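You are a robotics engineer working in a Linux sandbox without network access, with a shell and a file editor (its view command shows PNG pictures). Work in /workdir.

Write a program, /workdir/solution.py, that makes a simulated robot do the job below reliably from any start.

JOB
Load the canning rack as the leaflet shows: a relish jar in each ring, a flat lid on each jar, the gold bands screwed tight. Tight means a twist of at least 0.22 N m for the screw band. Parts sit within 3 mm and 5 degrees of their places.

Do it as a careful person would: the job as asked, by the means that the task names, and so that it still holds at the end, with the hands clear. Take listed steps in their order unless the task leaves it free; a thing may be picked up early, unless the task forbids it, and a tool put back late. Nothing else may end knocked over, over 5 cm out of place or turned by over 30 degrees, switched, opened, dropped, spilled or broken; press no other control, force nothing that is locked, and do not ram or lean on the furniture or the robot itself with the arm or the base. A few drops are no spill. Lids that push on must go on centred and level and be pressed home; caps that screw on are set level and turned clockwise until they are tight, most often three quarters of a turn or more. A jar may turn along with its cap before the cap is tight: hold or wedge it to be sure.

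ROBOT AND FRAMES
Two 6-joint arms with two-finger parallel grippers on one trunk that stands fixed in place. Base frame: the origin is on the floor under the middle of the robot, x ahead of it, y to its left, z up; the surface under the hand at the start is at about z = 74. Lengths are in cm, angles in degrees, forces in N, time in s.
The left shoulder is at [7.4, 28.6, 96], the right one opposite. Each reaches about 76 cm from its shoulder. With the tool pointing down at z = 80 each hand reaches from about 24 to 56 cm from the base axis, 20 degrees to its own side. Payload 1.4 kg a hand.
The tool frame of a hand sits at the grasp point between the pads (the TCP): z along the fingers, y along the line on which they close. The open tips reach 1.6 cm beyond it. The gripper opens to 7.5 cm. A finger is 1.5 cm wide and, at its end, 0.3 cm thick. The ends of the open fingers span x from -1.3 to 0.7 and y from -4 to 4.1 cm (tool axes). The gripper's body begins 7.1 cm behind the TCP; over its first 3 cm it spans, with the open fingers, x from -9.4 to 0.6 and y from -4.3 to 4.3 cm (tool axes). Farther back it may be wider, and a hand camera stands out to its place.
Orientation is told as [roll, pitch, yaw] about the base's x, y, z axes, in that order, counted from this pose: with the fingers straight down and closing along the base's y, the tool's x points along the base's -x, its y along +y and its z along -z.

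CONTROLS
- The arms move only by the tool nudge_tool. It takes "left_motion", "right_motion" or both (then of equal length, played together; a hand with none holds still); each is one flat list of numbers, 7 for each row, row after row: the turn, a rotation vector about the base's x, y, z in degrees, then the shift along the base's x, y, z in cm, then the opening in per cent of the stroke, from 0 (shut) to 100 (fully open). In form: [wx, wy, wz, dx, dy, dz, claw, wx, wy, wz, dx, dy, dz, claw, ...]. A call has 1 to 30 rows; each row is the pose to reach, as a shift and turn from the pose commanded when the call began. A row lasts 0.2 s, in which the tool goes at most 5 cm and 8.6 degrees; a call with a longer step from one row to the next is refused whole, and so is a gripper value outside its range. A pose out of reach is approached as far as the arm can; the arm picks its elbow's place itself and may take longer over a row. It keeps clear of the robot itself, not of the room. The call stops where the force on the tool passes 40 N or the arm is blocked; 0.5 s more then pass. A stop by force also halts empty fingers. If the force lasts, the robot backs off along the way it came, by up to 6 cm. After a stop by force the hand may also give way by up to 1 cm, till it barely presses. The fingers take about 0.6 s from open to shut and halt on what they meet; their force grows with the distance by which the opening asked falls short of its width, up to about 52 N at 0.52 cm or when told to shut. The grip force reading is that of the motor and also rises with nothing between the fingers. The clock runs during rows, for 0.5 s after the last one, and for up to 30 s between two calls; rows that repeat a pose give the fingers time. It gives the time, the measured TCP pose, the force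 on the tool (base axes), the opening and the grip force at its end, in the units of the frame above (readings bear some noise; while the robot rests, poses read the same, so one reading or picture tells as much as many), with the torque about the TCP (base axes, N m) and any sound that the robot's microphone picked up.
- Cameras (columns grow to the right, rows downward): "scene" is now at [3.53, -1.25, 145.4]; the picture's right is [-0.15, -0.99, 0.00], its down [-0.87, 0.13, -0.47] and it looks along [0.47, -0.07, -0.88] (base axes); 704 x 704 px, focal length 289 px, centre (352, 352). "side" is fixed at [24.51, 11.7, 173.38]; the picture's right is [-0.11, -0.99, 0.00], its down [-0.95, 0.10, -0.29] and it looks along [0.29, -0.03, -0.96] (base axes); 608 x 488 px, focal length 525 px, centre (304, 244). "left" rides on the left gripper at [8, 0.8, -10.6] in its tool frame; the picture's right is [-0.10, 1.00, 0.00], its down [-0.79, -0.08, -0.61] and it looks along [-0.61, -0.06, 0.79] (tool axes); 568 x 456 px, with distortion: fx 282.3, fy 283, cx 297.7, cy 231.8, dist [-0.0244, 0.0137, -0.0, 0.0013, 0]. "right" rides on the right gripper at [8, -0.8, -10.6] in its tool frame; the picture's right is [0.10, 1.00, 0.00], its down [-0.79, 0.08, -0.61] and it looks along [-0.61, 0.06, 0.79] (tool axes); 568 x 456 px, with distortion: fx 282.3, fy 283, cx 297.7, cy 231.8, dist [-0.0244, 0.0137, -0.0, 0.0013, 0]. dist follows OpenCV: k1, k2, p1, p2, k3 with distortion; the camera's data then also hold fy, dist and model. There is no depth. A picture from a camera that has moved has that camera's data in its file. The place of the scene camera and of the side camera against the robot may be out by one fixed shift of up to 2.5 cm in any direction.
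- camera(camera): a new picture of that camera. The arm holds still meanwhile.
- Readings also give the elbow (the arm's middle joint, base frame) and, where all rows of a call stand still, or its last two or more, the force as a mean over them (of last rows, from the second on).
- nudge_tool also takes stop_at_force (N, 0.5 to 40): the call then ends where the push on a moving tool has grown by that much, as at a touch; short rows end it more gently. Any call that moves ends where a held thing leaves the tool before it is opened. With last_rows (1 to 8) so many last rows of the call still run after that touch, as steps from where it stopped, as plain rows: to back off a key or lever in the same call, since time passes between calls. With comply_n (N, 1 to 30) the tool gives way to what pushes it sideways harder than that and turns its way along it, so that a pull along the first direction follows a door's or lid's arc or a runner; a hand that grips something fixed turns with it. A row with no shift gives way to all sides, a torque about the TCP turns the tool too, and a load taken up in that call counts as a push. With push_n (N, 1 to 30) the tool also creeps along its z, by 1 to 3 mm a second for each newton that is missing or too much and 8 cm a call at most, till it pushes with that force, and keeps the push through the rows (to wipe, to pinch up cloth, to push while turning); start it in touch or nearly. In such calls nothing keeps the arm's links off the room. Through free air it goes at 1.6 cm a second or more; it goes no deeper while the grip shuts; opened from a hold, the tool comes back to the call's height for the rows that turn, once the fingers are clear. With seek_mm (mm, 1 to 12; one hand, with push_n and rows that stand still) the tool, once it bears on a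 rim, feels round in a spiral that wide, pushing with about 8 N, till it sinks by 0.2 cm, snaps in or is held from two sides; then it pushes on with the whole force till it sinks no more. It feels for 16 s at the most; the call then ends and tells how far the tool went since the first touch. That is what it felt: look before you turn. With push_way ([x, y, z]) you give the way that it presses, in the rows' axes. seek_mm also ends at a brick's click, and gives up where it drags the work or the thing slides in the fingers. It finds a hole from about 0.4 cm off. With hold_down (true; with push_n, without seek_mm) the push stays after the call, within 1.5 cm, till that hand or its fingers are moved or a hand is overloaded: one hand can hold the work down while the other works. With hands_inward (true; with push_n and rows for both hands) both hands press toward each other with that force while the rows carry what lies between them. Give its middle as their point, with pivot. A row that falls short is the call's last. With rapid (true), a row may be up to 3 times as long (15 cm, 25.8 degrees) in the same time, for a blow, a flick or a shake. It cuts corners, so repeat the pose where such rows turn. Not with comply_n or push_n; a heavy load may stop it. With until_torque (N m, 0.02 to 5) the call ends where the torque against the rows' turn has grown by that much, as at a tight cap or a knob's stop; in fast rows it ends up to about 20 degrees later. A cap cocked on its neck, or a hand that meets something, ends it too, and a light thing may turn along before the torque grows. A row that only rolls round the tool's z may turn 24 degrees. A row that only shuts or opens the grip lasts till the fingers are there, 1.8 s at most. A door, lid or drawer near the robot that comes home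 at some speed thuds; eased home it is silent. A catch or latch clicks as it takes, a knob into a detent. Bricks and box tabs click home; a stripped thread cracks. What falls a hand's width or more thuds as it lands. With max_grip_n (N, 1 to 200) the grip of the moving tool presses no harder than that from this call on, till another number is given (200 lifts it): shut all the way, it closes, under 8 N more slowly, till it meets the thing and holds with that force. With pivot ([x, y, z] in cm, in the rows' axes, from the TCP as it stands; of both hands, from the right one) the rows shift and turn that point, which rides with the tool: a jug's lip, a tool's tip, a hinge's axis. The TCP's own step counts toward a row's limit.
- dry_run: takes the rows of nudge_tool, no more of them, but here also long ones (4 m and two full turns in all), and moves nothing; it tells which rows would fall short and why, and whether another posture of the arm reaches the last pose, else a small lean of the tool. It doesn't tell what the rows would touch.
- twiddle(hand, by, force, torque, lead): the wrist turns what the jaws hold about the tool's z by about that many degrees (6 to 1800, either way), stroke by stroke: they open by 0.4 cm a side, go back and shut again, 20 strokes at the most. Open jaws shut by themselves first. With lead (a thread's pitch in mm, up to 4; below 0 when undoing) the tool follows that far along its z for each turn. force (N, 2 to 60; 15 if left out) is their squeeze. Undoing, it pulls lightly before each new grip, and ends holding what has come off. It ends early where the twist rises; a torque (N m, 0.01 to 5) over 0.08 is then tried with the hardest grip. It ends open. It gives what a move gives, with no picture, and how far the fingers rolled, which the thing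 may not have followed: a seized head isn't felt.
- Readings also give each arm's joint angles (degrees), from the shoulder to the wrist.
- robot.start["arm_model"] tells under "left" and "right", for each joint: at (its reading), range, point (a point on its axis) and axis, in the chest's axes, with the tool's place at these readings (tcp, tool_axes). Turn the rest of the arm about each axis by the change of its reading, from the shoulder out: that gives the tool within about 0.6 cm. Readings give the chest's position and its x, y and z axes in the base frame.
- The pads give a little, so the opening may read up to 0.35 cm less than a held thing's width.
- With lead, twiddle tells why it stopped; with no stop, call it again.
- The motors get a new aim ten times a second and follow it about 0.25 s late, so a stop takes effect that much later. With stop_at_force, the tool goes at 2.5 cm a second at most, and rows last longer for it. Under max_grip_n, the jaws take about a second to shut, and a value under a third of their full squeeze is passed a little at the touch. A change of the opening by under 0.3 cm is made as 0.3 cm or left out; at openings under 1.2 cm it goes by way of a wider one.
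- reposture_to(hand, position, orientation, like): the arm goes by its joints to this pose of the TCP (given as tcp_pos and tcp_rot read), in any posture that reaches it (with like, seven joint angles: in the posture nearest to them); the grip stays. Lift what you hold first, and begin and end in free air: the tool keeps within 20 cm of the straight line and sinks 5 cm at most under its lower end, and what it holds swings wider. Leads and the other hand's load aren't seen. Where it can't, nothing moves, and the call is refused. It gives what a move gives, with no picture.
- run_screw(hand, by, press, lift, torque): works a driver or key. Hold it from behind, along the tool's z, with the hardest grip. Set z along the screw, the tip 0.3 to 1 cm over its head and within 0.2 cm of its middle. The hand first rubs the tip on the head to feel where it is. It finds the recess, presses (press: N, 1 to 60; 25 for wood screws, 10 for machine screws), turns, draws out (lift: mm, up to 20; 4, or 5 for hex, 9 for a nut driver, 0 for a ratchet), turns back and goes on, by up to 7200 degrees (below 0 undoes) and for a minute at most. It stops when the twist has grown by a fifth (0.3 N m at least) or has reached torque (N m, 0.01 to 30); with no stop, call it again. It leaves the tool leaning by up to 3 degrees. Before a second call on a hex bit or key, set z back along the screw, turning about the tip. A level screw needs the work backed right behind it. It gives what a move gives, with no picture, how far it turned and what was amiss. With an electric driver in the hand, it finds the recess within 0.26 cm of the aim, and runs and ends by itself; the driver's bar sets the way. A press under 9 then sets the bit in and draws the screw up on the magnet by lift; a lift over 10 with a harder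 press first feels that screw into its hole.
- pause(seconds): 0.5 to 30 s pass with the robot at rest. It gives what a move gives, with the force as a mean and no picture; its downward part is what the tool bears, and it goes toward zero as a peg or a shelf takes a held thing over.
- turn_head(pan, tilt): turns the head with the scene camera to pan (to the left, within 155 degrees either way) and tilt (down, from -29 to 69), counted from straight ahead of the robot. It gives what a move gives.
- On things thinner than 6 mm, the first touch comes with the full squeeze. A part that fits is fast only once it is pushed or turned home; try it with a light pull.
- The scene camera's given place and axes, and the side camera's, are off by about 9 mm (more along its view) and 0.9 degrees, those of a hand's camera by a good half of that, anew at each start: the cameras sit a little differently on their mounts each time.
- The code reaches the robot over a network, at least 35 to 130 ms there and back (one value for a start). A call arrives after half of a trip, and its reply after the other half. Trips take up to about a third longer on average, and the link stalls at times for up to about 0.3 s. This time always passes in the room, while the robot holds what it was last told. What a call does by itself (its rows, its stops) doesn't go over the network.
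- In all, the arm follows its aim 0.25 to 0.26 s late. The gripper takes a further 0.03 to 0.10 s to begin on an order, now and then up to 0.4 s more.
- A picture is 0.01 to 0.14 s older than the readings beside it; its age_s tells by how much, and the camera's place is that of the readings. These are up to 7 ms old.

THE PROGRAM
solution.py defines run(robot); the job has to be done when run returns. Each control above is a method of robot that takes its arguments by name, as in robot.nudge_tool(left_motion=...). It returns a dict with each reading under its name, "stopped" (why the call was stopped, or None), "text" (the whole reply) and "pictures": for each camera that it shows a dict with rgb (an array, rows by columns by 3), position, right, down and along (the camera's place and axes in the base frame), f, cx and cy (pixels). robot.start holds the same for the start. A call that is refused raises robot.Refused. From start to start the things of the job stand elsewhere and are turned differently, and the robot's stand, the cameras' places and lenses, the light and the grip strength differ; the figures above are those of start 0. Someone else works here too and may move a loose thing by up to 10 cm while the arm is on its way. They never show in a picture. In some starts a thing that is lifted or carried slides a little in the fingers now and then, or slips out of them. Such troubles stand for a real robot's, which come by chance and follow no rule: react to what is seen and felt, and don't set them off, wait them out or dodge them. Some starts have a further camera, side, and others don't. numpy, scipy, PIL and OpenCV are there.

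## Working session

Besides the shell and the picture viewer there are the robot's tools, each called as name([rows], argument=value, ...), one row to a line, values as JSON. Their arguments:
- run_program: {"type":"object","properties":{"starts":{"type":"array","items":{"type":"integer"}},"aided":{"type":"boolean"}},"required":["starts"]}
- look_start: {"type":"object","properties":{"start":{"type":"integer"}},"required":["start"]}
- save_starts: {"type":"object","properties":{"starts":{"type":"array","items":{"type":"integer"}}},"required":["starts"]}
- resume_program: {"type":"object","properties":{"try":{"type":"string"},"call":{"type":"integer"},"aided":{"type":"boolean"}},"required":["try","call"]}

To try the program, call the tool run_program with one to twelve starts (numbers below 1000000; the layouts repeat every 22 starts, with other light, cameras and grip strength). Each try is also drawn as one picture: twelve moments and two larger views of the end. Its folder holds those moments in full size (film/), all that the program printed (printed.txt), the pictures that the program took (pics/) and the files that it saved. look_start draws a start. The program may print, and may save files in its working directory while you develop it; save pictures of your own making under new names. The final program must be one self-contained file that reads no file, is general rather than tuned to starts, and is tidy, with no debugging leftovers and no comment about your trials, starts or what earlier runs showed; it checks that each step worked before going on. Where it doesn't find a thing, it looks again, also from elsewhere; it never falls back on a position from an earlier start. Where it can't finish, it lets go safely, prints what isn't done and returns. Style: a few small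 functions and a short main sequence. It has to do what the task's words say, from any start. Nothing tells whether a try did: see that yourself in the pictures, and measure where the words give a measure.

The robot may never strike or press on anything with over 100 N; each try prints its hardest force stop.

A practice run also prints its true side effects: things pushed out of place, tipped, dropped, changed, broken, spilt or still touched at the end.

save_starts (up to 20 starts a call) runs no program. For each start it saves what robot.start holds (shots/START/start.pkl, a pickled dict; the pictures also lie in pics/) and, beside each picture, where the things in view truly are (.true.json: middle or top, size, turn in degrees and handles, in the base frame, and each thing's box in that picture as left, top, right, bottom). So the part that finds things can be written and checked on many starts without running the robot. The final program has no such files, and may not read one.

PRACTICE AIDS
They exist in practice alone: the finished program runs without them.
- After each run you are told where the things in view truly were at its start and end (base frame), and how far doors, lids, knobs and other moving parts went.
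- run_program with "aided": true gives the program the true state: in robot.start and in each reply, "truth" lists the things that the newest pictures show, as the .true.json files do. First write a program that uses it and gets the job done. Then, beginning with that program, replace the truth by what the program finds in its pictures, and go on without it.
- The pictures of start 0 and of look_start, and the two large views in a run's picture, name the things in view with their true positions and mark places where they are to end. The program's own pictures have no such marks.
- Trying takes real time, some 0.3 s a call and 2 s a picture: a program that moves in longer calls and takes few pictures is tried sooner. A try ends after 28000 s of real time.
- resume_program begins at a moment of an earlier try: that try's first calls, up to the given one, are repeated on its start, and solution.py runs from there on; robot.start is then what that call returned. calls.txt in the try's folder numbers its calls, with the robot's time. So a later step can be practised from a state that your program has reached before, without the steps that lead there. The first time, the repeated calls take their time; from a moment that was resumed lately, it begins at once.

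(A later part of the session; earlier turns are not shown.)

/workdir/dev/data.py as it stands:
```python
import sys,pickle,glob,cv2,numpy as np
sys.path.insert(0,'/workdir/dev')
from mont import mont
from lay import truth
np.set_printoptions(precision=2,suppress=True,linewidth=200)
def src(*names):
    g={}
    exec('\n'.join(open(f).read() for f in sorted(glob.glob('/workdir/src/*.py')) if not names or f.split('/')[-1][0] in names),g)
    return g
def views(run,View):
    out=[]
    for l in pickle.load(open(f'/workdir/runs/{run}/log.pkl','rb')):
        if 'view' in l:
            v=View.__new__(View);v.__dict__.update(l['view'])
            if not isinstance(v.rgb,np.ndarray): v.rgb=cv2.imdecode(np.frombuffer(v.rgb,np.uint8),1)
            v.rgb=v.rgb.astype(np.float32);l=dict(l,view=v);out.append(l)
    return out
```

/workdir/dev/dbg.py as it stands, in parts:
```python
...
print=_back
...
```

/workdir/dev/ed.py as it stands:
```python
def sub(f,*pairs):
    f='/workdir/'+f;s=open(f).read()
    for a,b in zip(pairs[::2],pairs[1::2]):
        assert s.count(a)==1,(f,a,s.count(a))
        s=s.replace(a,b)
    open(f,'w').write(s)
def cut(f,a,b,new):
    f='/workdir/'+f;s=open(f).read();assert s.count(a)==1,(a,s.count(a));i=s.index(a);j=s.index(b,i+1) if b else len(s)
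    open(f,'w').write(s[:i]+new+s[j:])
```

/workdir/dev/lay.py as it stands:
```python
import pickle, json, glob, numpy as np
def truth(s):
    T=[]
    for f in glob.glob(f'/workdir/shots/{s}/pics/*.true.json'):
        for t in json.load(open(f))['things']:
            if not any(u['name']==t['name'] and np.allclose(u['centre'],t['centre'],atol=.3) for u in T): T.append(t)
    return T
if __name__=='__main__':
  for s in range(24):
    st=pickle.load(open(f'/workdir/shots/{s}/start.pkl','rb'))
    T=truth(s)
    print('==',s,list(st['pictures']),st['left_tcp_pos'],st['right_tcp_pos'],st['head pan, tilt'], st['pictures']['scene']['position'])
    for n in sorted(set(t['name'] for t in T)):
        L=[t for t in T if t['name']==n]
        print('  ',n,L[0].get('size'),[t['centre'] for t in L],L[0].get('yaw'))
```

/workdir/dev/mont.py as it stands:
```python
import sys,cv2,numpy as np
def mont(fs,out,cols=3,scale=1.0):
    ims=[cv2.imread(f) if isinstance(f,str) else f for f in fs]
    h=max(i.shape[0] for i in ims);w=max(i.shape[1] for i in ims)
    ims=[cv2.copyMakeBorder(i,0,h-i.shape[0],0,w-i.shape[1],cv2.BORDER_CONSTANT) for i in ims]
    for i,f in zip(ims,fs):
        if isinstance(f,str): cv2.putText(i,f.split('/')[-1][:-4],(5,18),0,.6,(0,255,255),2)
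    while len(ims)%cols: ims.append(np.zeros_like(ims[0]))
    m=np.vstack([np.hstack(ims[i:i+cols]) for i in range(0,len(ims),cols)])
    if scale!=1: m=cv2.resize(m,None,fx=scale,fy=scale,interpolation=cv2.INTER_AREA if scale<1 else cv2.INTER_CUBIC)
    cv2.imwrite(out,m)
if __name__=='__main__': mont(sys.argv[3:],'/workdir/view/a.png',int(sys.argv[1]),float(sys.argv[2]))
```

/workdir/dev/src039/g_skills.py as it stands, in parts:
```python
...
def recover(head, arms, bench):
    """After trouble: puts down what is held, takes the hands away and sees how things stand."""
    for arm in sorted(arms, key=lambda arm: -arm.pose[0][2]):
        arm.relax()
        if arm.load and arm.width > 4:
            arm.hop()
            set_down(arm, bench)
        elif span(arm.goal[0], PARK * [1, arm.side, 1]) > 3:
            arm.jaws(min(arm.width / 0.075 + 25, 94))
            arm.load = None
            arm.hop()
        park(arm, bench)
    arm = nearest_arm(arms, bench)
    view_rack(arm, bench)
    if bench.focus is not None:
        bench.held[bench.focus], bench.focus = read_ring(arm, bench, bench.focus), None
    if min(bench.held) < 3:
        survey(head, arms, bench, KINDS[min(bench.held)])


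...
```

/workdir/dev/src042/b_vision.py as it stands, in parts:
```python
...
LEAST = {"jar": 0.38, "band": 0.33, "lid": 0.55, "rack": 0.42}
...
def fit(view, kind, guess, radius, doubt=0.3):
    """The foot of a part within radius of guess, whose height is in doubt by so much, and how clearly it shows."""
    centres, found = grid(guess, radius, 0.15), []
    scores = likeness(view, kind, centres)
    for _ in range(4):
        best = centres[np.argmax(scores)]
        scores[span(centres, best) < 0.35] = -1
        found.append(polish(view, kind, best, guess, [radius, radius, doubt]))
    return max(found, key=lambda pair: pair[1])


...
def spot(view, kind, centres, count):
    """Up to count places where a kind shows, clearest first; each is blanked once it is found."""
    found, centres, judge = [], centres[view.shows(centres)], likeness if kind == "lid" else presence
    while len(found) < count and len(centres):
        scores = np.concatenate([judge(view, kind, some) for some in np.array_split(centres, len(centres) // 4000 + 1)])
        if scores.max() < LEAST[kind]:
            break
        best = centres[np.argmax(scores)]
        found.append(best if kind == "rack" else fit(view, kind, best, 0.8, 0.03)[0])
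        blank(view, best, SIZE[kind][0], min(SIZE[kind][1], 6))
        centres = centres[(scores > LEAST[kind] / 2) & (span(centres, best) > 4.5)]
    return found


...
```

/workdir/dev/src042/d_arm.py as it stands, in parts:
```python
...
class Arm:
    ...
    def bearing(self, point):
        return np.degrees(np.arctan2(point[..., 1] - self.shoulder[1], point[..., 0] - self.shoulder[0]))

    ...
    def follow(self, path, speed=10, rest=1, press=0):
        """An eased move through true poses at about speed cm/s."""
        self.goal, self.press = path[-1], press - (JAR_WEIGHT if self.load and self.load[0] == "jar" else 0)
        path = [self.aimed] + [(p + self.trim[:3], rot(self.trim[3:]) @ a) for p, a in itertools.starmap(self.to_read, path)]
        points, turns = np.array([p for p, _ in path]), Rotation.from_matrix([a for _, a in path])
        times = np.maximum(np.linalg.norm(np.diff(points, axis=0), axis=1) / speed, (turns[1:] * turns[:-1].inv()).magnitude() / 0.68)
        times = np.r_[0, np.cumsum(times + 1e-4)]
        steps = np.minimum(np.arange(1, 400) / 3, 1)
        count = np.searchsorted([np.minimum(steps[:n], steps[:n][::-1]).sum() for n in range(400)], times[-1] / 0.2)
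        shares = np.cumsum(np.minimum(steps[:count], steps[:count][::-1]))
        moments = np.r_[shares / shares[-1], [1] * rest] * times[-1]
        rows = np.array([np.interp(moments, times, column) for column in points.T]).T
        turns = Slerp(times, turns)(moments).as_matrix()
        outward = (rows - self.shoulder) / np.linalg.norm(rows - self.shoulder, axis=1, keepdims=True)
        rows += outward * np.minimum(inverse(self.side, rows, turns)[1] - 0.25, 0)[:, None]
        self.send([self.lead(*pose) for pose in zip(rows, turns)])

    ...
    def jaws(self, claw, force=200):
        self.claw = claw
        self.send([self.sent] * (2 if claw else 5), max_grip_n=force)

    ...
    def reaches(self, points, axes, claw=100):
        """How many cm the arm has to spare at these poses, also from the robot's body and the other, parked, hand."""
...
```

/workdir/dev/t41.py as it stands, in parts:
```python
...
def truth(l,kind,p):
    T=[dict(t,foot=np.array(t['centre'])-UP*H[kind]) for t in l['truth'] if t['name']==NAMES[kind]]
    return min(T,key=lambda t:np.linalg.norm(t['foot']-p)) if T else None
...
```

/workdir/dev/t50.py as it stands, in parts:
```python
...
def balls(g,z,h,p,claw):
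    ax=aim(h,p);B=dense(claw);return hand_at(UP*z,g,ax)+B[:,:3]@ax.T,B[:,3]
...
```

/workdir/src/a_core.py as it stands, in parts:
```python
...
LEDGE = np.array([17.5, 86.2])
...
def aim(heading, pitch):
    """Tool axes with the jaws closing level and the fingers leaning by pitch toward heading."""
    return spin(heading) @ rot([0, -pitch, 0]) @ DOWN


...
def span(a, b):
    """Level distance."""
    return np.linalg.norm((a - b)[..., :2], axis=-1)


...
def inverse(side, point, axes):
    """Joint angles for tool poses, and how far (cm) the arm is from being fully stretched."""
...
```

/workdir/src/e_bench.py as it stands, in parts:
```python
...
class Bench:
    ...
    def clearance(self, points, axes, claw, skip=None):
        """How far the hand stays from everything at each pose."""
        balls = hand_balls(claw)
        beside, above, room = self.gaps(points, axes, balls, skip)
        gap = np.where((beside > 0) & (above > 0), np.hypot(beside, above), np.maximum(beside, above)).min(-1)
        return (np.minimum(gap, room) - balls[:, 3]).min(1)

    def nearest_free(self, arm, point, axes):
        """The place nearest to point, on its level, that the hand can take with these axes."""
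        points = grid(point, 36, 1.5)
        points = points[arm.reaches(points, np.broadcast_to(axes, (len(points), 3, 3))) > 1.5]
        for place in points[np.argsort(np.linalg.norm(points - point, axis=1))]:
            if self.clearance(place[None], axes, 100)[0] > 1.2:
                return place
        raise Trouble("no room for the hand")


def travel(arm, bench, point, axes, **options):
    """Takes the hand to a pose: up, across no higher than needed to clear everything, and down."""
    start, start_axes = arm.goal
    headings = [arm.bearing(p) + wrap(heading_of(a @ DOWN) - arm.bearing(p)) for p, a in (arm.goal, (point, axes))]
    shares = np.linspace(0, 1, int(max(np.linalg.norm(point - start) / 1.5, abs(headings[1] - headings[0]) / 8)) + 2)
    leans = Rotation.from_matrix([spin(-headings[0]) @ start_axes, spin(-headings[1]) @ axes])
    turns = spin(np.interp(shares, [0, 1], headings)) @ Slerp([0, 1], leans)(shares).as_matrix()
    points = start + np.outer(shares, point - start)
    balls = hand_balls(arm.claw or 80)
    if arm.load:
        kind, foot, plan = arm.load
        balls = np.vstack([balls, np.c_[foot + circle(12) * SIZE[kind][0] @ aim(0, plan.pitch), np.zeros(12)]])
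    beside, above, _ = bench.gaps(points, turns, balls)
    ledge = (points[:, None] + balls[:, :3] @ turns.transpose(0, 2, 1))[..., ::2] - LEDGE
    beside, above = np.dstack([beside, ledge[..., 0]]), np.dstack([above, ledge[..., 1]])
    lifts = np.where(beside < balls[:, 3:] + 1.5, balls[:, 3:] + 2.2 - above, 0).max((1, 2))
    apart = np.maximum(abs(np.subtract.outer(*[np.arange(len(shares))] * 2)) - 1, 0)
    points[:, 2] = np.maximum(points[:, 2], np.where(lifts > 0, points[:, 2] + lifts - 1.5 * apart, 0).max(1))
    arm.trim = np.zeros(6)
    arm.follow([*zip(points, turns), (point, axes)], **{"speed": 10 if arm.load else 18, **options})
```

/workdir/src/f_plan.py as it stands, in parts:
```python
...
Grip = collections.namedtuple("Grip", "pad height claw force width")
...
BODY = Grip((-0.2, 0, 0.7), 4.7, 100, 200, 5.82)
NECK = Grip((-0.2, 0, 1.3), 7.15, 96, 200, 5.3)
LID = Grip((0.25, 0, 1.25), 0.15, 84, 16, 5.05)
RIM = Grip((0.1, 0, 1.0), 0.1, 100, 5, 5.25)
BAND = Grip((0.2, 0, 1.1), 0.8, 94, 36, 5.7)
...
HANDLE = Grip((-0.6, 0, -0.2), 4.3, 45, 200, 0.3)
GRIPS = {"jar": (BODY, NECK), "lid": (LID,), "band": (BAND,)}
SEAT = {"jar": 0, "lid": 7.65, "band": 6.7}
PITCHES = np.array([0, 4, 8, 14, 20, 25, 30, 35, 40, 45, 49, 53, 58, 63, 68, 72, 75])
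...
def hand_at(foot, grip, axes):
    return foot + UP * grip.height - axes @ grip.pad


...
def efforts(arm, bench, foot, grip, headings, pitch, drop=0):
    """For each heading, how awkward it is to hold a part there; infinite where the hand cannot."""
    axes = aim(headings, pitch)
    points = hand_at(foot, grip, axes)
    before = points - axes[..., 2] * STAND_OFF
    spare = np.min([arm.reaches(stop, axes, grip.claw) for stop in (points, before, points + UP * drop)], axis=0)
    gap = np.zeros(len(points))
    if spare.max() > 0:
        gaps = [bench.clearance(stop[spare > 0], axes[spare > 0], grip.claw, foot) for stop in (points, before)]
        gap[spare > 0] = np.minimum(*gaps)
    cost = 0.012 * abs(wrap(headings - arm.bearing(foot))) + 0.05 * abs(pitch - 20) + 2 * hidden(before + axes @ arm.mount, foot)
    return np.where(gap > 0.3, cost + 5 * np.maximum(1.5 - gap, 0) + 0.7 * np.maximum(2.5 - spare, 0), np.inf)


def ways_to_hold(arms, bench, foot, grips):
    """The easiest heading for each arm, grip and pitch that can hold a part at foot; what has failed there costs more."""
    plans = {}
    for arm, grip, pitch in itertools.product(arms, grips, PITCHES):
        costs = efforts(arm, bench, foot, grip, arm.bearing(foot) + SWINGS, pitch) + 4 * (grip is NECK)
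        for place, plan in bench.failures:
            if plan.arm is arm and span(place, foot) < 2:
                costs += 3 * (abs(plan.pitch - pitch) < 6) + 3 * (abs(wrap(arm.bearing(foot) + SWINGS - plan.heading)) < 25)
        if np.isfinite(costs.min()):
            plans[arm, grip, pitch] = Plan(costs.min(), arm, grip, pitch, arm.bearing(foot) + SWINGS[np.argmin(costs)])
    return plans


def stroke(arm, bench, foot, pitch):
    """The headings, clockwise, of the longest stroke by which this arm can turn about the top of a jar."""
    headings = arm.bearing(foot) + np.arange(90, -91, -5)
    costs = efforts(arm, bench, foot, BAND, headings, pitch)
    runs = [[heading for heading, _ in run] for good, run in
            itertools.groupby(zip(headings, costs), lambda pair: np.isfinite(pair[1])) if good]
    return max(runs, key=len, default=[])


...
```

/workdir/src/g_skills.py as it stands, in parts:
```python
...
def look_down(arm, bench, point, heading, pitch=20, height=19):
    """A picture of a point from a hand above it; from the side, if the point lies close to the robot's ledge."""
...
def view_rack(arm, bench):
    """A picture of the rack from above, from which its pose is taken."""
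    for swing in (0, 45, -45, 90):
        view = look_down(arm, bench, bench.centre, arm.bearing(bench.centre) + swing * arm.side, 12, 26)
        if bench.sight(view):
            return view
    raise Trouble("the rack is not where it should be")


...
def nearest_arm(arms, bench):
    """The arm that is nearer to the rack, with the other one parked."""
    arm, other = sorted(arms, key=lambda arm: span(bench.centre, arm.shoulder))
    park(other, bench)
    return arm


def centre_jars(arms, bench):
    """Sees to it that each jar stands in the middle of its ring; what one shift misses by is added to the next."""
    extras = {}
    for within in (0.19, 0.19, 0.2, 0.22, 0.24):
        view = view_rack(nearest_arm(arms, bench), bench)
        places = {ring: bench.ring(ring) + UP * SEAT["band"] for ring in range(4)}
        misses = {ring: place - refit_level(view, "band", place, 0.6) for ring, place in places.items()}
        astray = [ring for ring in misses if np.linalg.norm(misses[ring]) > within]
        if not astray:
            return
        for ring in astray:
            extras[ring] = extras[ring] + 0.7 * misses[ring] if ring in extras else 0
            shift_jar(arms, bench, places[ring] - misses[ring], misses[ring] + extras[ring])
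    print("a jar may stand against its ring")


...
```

View /workdir/view/a.png

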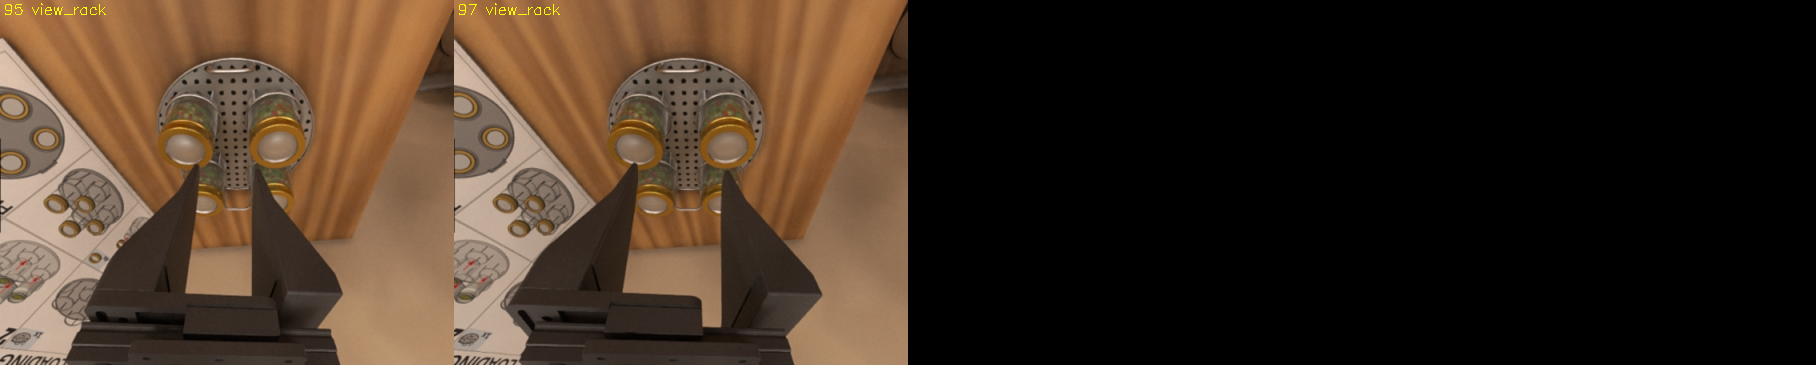

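```bash
cd /workdir/dev; python3 - <<'E'
from ed import *
sub('src/f_plan.py',"""    costs = efforts(arm, bench, foot, BAND, headings, pitch)
    runs = [[heading for heading, _ in run] for good, run in
            itertools.groupby(zip(headings, costs), lambda pair: np.isfinite(pair[1])) if good]
    return max(runs, key=len, default=[])
""","""    axes = aim(headings, pitch)
    easy = np.isfinite(efforts(arm, bench, foot, BAND, headings, pitch))
    easy &= arm.reaches(hand_at(foot, BAND, axes), axes) > 1.8
    runs = [[heading for heading, _ in run] for good, run in
            itertools.groupby(zip(headings, easy), lambda pair: pair[1]) if good]
    return max(runs, key=len, default=[])
""","""    plans = {}
    for arm, grip, pitch in itertools.product(arms, grips, PITCHES):
""","""    plans, foot = {}, np.maximum(foot, [LEDGE[0] + 1, -np.inf, 0])
    for arm, grip, pitch in itertools.product(arms, grips, PITCHES):
""")
sub('src/d_arm.py',"""        times = np.maximum(np.linalg.norm(np.diff(points, axis=0), axis=1) / speed, (turns[1:] * turns[:-1].inv()).magnitude() / 0.68)
        times = np.r_[0, np.cumsum(times + 1e-4)]
""","""        times = [np.linalg.norm(np.diff(points, axis=0), axis=1) / speed, (turns[1:] * turns[:-1].inv()).magnitude() / 0.68,
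                 abs(np.diff(inverse(self.side, points, turns.as_matrix())[0][:, :4], axis=0)).max(1) / 50]
        times = np.r_[0, np.cumsum(np.max(times, axis=0) + 1e-4)]
""")
sub('src/e_bench.py',"self.clearance(place[None], axes, 100)[0] > 1.2","self.clearance(place[None], axes, 100)[0] > 1.2 and self.headroom(place, axes)" if 0 else "self.clearance(place[None], axes, 100)[0] > 2.2",
"""    lifts = np.where(beside < balls[:, 3:] + 1.5, balls[:, 3:] + 2.2 - above, 0).max((1, 2))
""","""    margins = balls[:, 3:] + (1.5 if arm.load and arm.load[0] == "jar" else 2.5)
    lifts = np.where(beside < margins, margins + 0.7 - above, 0).max((1, 2))
""")
sub('src/b_vision.py',"""        best = centres[np.argmax(scores)]
        found.append(best if kind == "rack" ""","""        best = centres[np.argmax(scores + 0.06 * centres[:, 2] - (scores < LEAST[kind]))]
        found.append(best if kind == "rack" ""","clearest first; each is blanked once it is found.","clearest first and in doubt the higher; each is then blanked.")
sub('src/g_skills.py',"""    for swing in (0, 45, -45, 90):
        view = look_down(arm, bench, bench.centre, arm.bearing(bench.centre) + swing * arm.side, 12, 26)
""","""    pitch = np.interp(span(bench.centre, arm.shoulder), [50, 62], [12, 25])
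    for swing in (0, 45, -45, 90):
        view = look_down(arm, bench, bench.centre, arm.bearing(bench.centre) + swing * arm.side, pitch, 26)
""","""        view = view_rack(nearest_arm(arms, bench), bench)
        places =""","""        arm = nearest_arm(arms, bench)
        arm.jaws(100)
        view = view_rack(arm, bench)
        places =""")
E
cd ..; python3 dev/lint.py; cd dev; (HANG=550 timeout 570 python3 mock.py 0 1 2 4 5 6 7 8 9 10 > m1.txt 2>&1 &) ; HANG=550 timeout 570 python3 mock.py 11 12 13 14 15 16 17 18 19 20 21 > m2.txt 2>&1; sleep 5; cat m1.txt m2.txt | sed 's/\[4, 4, 4, 4\] \[3, 3, 3, 3\]//' | cut -c1-230
```

```text
unused ['run']
Arm unused []
Bench unused []
View unused []
Head unused []
long [910]
0 OK  999s 425 calls cpu 60 home 1 relay | slider20(11,15) | slidel20(2,15) | slider20(10,-30) {}
1 OK  872s 369 calls cpu 44 home 0  {}
2 OK  900s 393 calls cpu 45 home 0  {}
4 OK  858s 357 calls cpu 40 home 0  {}
5 OK  1014s 425 calls cpu 53 home 1 relay | slider20(7,45) | relay | slider20(8,-45) {}
6 OK  1017s 429 calls cpu 51 home 1 relay x2 | slidel20(4,0) | slidel20(6,0) {}
7 OK  1070s 424 calls cpu 69 home 1 slidel0(3,-118) | slidel20(1,-120) | slidel20(1,165) | slidel20(0,-75) | slidel0(0,94) | slidel20(0,75) | slidel20(3,-21) {}
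8 OK  1033s 456 calls cpu 49 home 1 relay | slidel20(3,-15) | slidel20(4,-15) | slidel20(5,30) {}
9 OK  851s 354 calls cpu 53 home 0  {}
10 OK  1005s 429 calls cpu 41 home 1 relay x2 | slidel20(6,-30) | slidel20(7,30) {}
11 OK  1009s 429 calls cpu 59 home 1 relay | slidel20(4,15) | relay | slidel20(5,-15) {'x': np.float64(-1.1)}
12 FAIL [1, 0, 1, 1] [1, 0, 1, 1] 292s 126 calls cpu 28 home 0 no hand can get at a jar @load_next/next_move x11 | the left hand cannot get at the jar @load_next/plan_for | no hand can get at a jar @load_next/next_move | the left 
13 OK  868s 369 calls cpu 44 home 0  {}
14 OK  1009s 438 calls cpu 36 home 1 slidel20(5,0) x2 | slidel20(10,-0) {}
15 OK  1003s 424 calls cpu 55 home 0 relay x2 | slider20(2,-15) | slider20(1,-15) | slider20(1,30) {}
16 OK  995s 425 calls cpu 53 home 1 relay x2 | slidel20(10,0) | slidel20(11,0) {}
17 OK  1026s 440 calls cpu 42 home 0 relay x2 | slidel20(1,-15) | slidel20(0,-15) | slidel20(0,30) {}
18 OK  1042s 474 calls cpu 58 home 1 relay | slidel20(11,0) | slidel20(12,0) {}
19 OK  1012s 426 calls cpu 52 home 0 relay x2 | slider20(1,15) | slidel20(0,15) | slider20(0,-30) {}
20 OK  1078s 453 calls cpu 59 home 1 relay | slidel20(8,-45) | relay | slidel0(1,-38) | slidel20(0,-30) | slidel0(6,60) | slidel20(5,53) {'x': np.float64(-12.0)}
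21 OK  971s 395 calls cpu 52 home 1 relay | slidel20(3,-45) | slider20(5,-15) | slidel20(8,60) {}
```

```bash
cd /workdir/dev; python3 - <<'E'
from ed import *
sub('src/f_plan.py',"LID = Grip(","PINCH = Grip((-0.2, 0, 2.0), 7.15, 96, 200, 5.1)\nLID = Grip(",'(BODY, NECK)','(BODY, NECK, PINCH)',"+ 4 * (grip is NECK)","+ 4 * grips.index(grip)")
E
HANG=550 timeout 570 python3 mock.py 12 | cut -c1-200; python3 - <<'E'
from data import *
for s in (3,25):
    print([(t['name'][:6],t['centre'],t['yaw'],t['tilt']) for t in truth(s) if t['name'] in('relish jar','canning rack','screw band')])
ims=[]
for s in (3,25):
  for f in sorted(glob.glob(f'/workdir/shots/{s}/pics/*.png')):
    print(f)
    if 'right' not in f: ims.append(cv2.imread(f))
mont(ims,'/workdir/view/a.png',3)
E
ls ../runs | grep "start\(3\|25\|47\)$"
```

```text
12 OK [4, 4, 4, 4] [3, 3, 3, 3] 938s 397 calls cpu 54 home 1 relay | slidel20(1,15) {}
[('cannin', [32.4, 41.0, 76.6], -90.0, 0), ('relish', [29.4, 59.5, 77.9], 49.0, 0), ('relish', [50.5, 56.9, 77.9], 121.0, 0), ('relish', [21.5, 41.7, 77.8], -102.0, 74), ('relish', [53.1, 70.2, 77.9], -21.0, 0), ('screw ', [38.6, 21.1, 74.7], 173.0, 0), ('screw ', [39.1, 10.4, 74.7], 54.0, 0), ('screw ', [49.8, 36.0, 74.7], -140.0, 0), ('screw ', [49.5, 8.1, 74.7], -143.0, 0)]
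[('cannin', [32.4, 41.0, 76.6], -90.0, 0), ('relish', [29.4, 59.5, 77.9], 49.0, 0), ('relish', [50.5, 56.9, 77.9], 121.0, 0), ('relish', [21.5, 41.7, 77.8], -102.0, 74), ('relish', [53.1, 70.2, 77.9], -21.0, 0), ('screw ', [38.6, 21.1, 74.7], 173.0, 0), ('screw ', [39.1, 10.4, 74.7], 54.0, 0), ('screw ', [49.8, 36.0, 74.7], -140.0, 0), ('screw ', [49.5, 8.1, 74.7], -143.0, 0)]
/workdir/shots/3/pics/000_left.png
/workdir/shots/3/pics/000_right.png
/workdir/shots/3/pics/000_scene.png
/workdir/shots/3/pics/000_side.png
/workdir/shots/25/pics/000_left.png
/workdir/shots/25/pics/000_right.png
/workdir/shots/25/pics/000_scene.png
/workdir/shots/25/pics/000_side.png
003_start3
016_start3
029_start47
030_start47
033_start47
```

View /workdir/view/a.png

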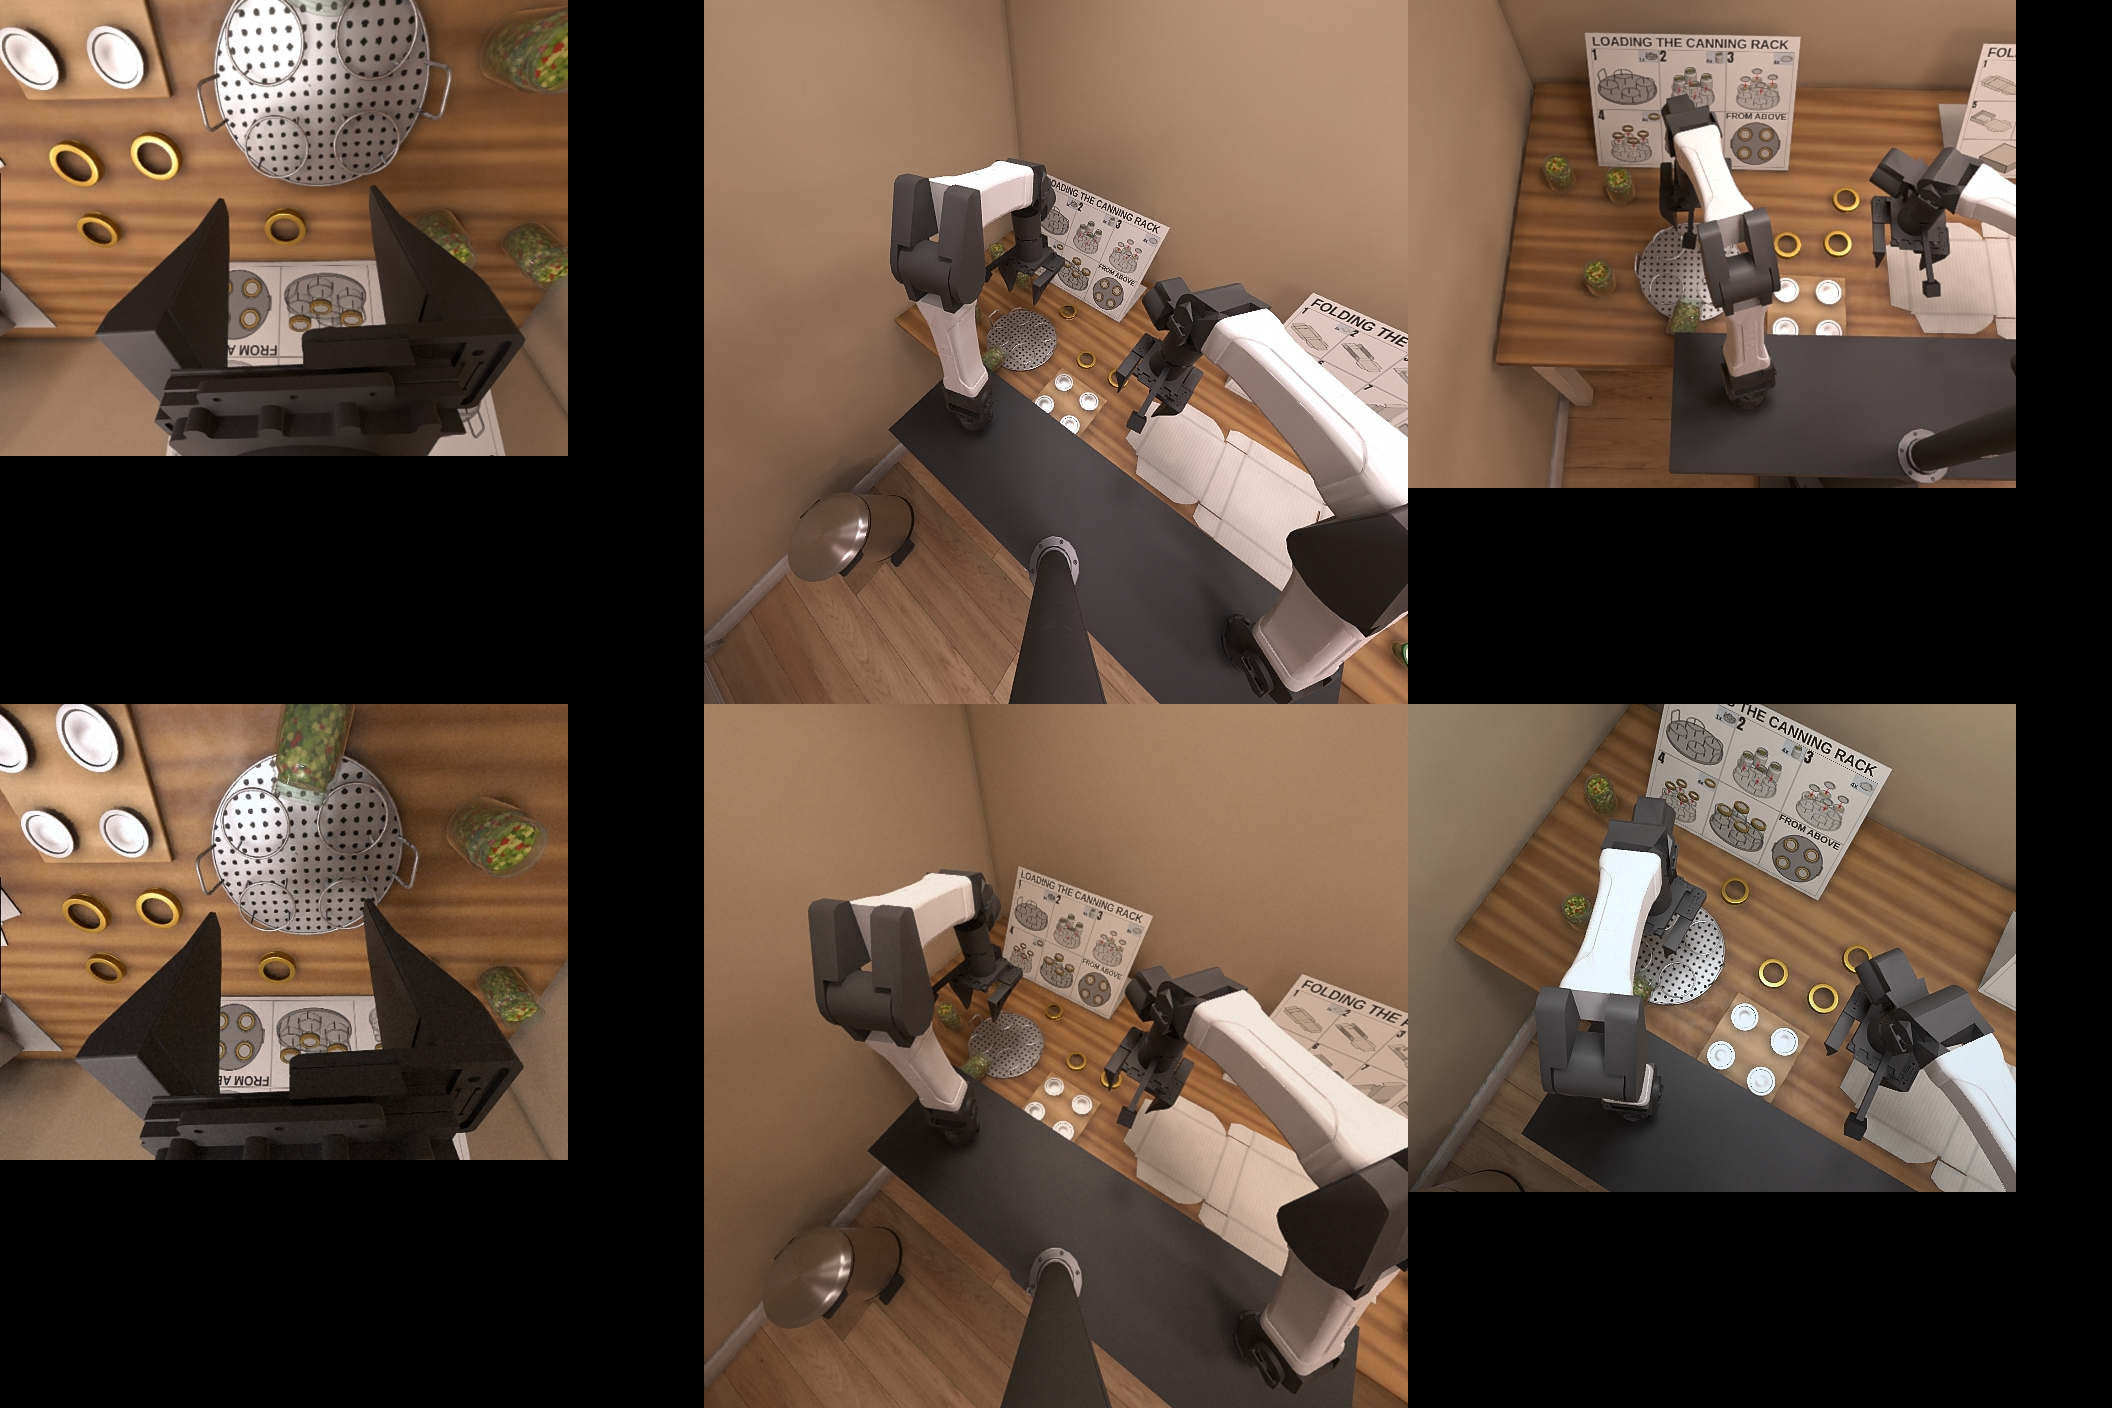

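```bash
cd /workdir/dev; grep "note#\|NEXT\|TROUBLE\|bench" ../runs/033_start47/out.txt | cut -c1-170 | head -20; python3 - <<'E'
from data import *
globals().update(src())
for run in('033_start47','030_start47','016_start3'):
    L=views(run,View);print(run,[(i,l['tag']) for i,l in enumerate(L) if l['tag'] in('scene','find_again','survey')][:14])
E
python3 ov.py full 033_start47 12 13 14 3
```

```text
033_start47 []
030_start47 [(0, 'scene'), (11, 'scene'), (12, 'scene'), (13, 'scene'), (14, 'scene'), (15, 'find_again'), (18, 'find_again'), (20, 'scene'), (21, 'scene'), (22, 'scene'), (23, 'find_again'), (25, 'scene'), (26, 'scene'), (27, 'scene')]
016_start3 [(0, 'scene')]Traceback (most recent call last):
  File "/workdir/dev/ov.py", line 16, in <module>
    l=L[int(a)];v=l['view']
      ~^^^^^^^^
IndexError: list index out of range
```

View /workdir/view/a.png

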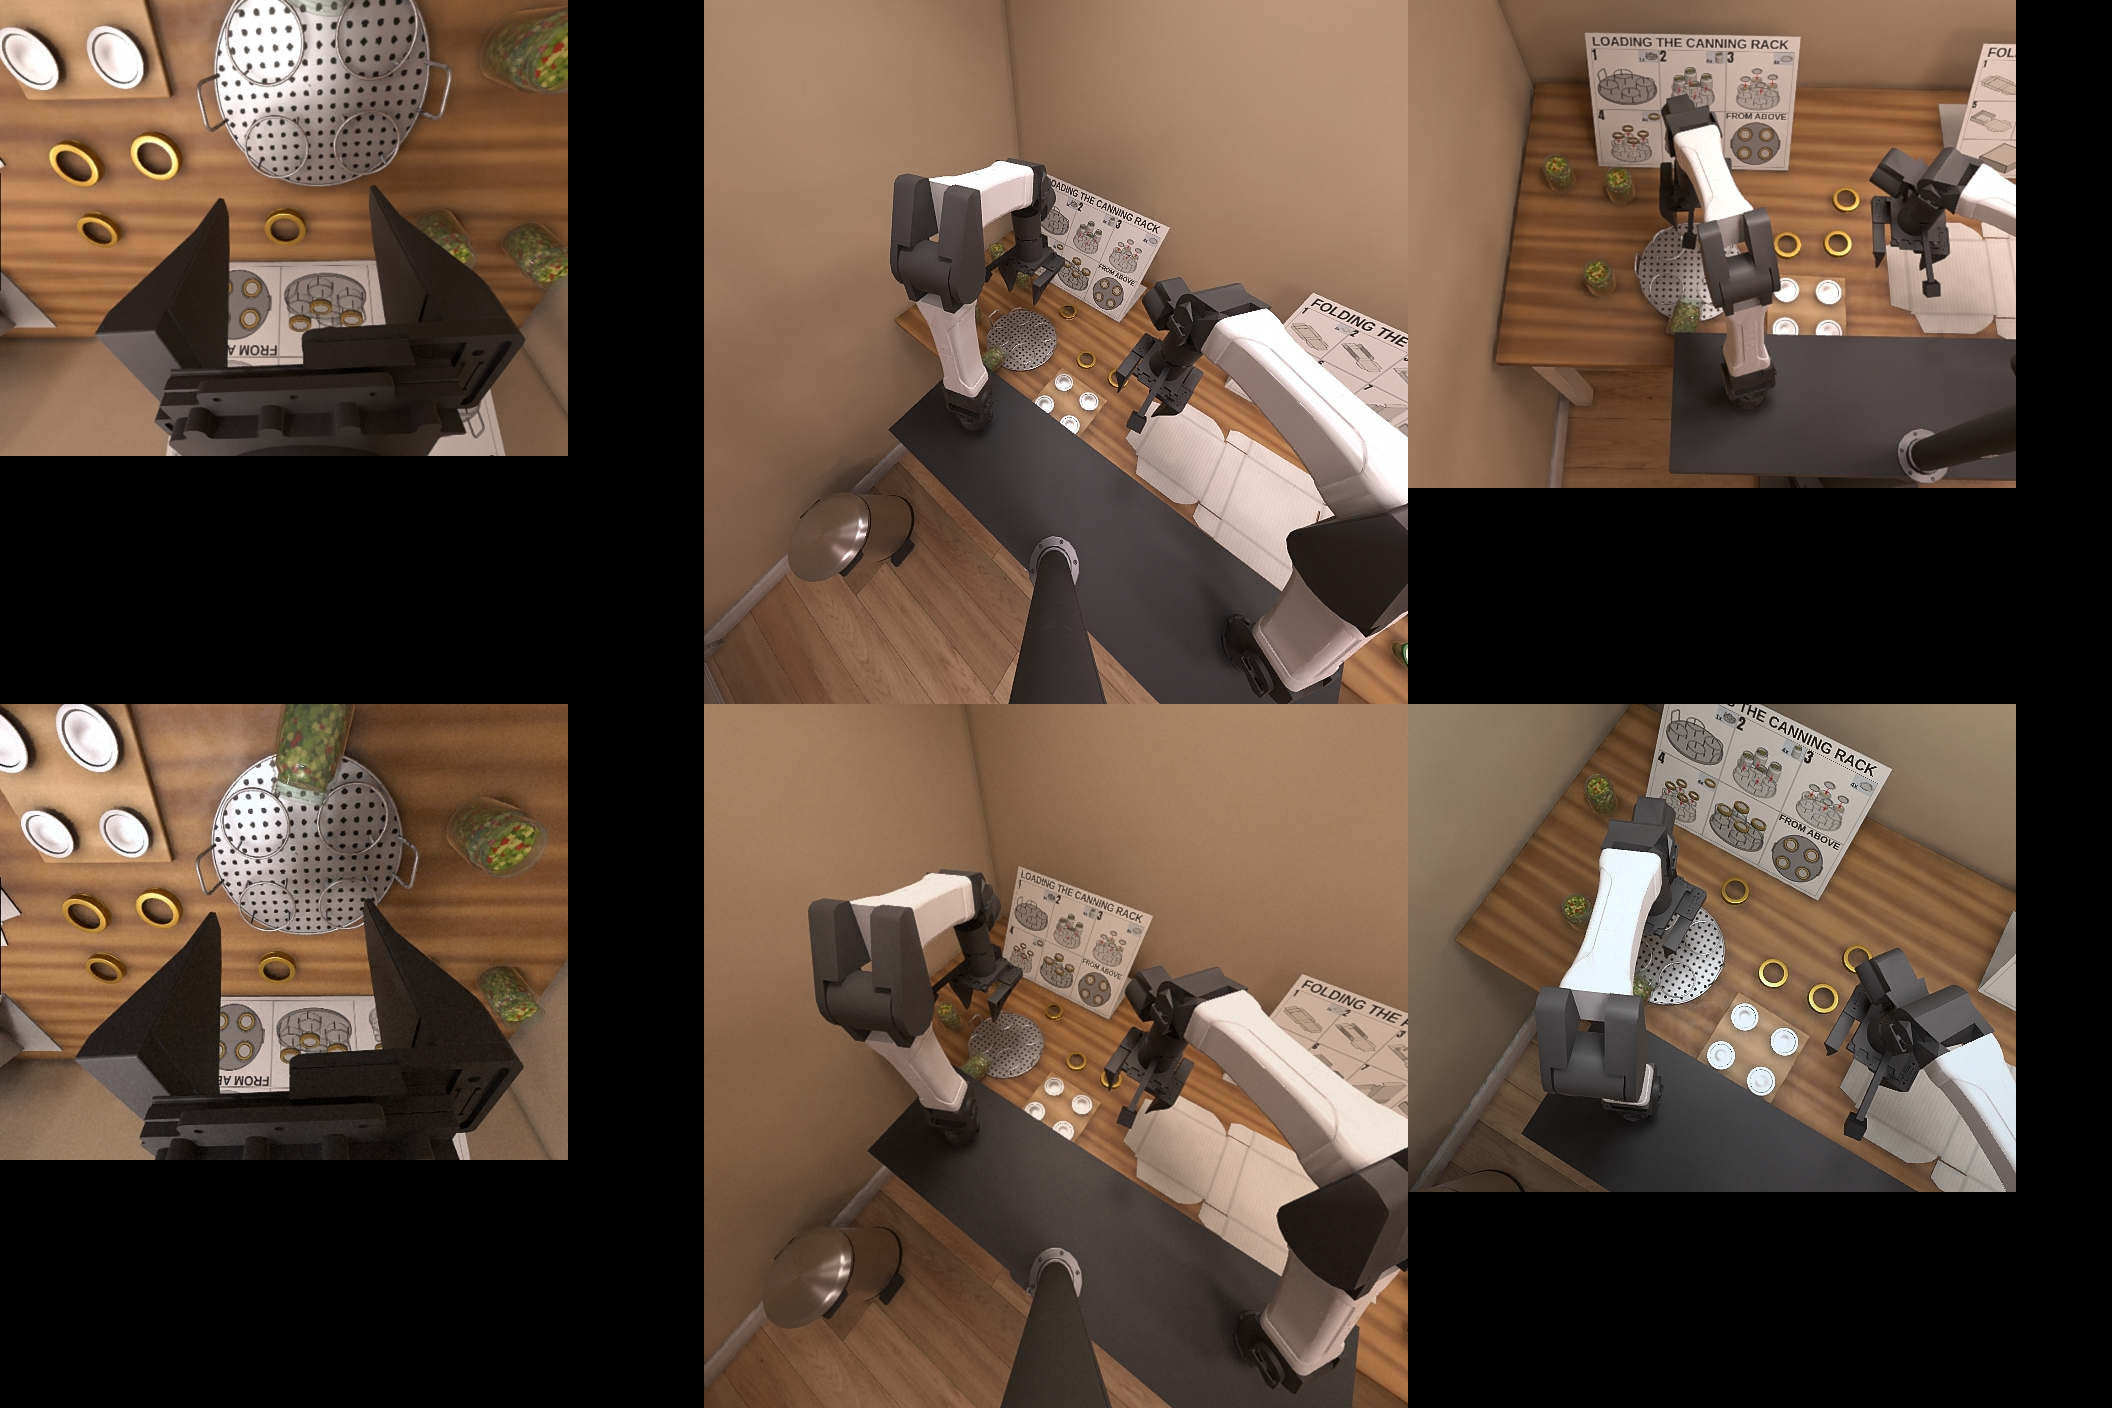

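```bash
cd /workdir; ls; ls dev src; wc src/*.py; ls runs | tail -20
```

```text
__pycache__
dev
out.txt
pics
runs
shots
solution.py
src
start0
view
dev:
build.sh
cal.pkl
cal.py
cams1.pkl
carve.py
ctx.sh
data.py
dbg.py
ds.py
e1.py
e10.py
e11.py
e12.py
e2.py
e3.py
e4.py
e5.py
e6.py
e7.py
e8.py
e9.py
ed.py
exp1.py
exp2.py
gt.py
kin0.py
lay.py
lib0.py
lint.py
m1.txt
m2.txt
mock.py
mont.py
old_core.py
ov.py
plan_view.py
plot.py
resume.py
show.py
sights.pkl
sim.py
sol036.py
src039
src042
sum.sh
t1.py
t10.py
t11.py
t12.py
t13.py
t14.py
t15.py
t16.py
t17.py
t18.py
t19.py
t2.py
t20.py
t21.py
t22.py
t23.py
t24.py
t25.py
t26.py
t27.py
t28.py
t29.py
t3.py
t30.py
t31.py
t32.py
t33.py
t34.py
t35.py
t36.py
t37.py
t38.py
t39.py
t4.py
t40.py
t41.py
t42.py
t43.py
t44.py
t45.py
t46.py
t47.py
t48.py
t49.py
t5.py
t50.py
t51.py
t52.py
t53.py
t54.py
t55.py
t56.py
t57.py
t58.py
t6.py
t60.py
t61.py
t62.py
t63.py
t64.py
t65.py
t66.py
t67.py
t68.py
t69.py
t7.py
t70.py
t71.py
t72.py
t73.py
t74.py
t8.py
t9.py
vis0.py
x1.py
x2.py
x3.py
x_dry.py
x_stretch.py

src:
a_core.py
b_vision.py
c_rack.py
d_arm.py
e_bench.py
f_plan.py
g_skills.py
  155   771  6070 src/a_core.py
  160  1246  9169 src/b_vision.py
  103   689  5376 src/c_rack.py
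  201  1250 10837 src/d_arm.py
  113   814  6538 src/e_bench.py
  182  1373  9990 src/f_plan.py
  629  3395 26965 src/g_skills.py
 1543  9538 74945 total
039_start65
040_start59
041_start59
042_start44
042_start50
042_start56
042_start58
042_start59
042_start63
042_start64
042_start65
043_start66
043_start71
043_start72
043_start73
043_start76
043_start80
043_start83
043_start85
044_start80
```

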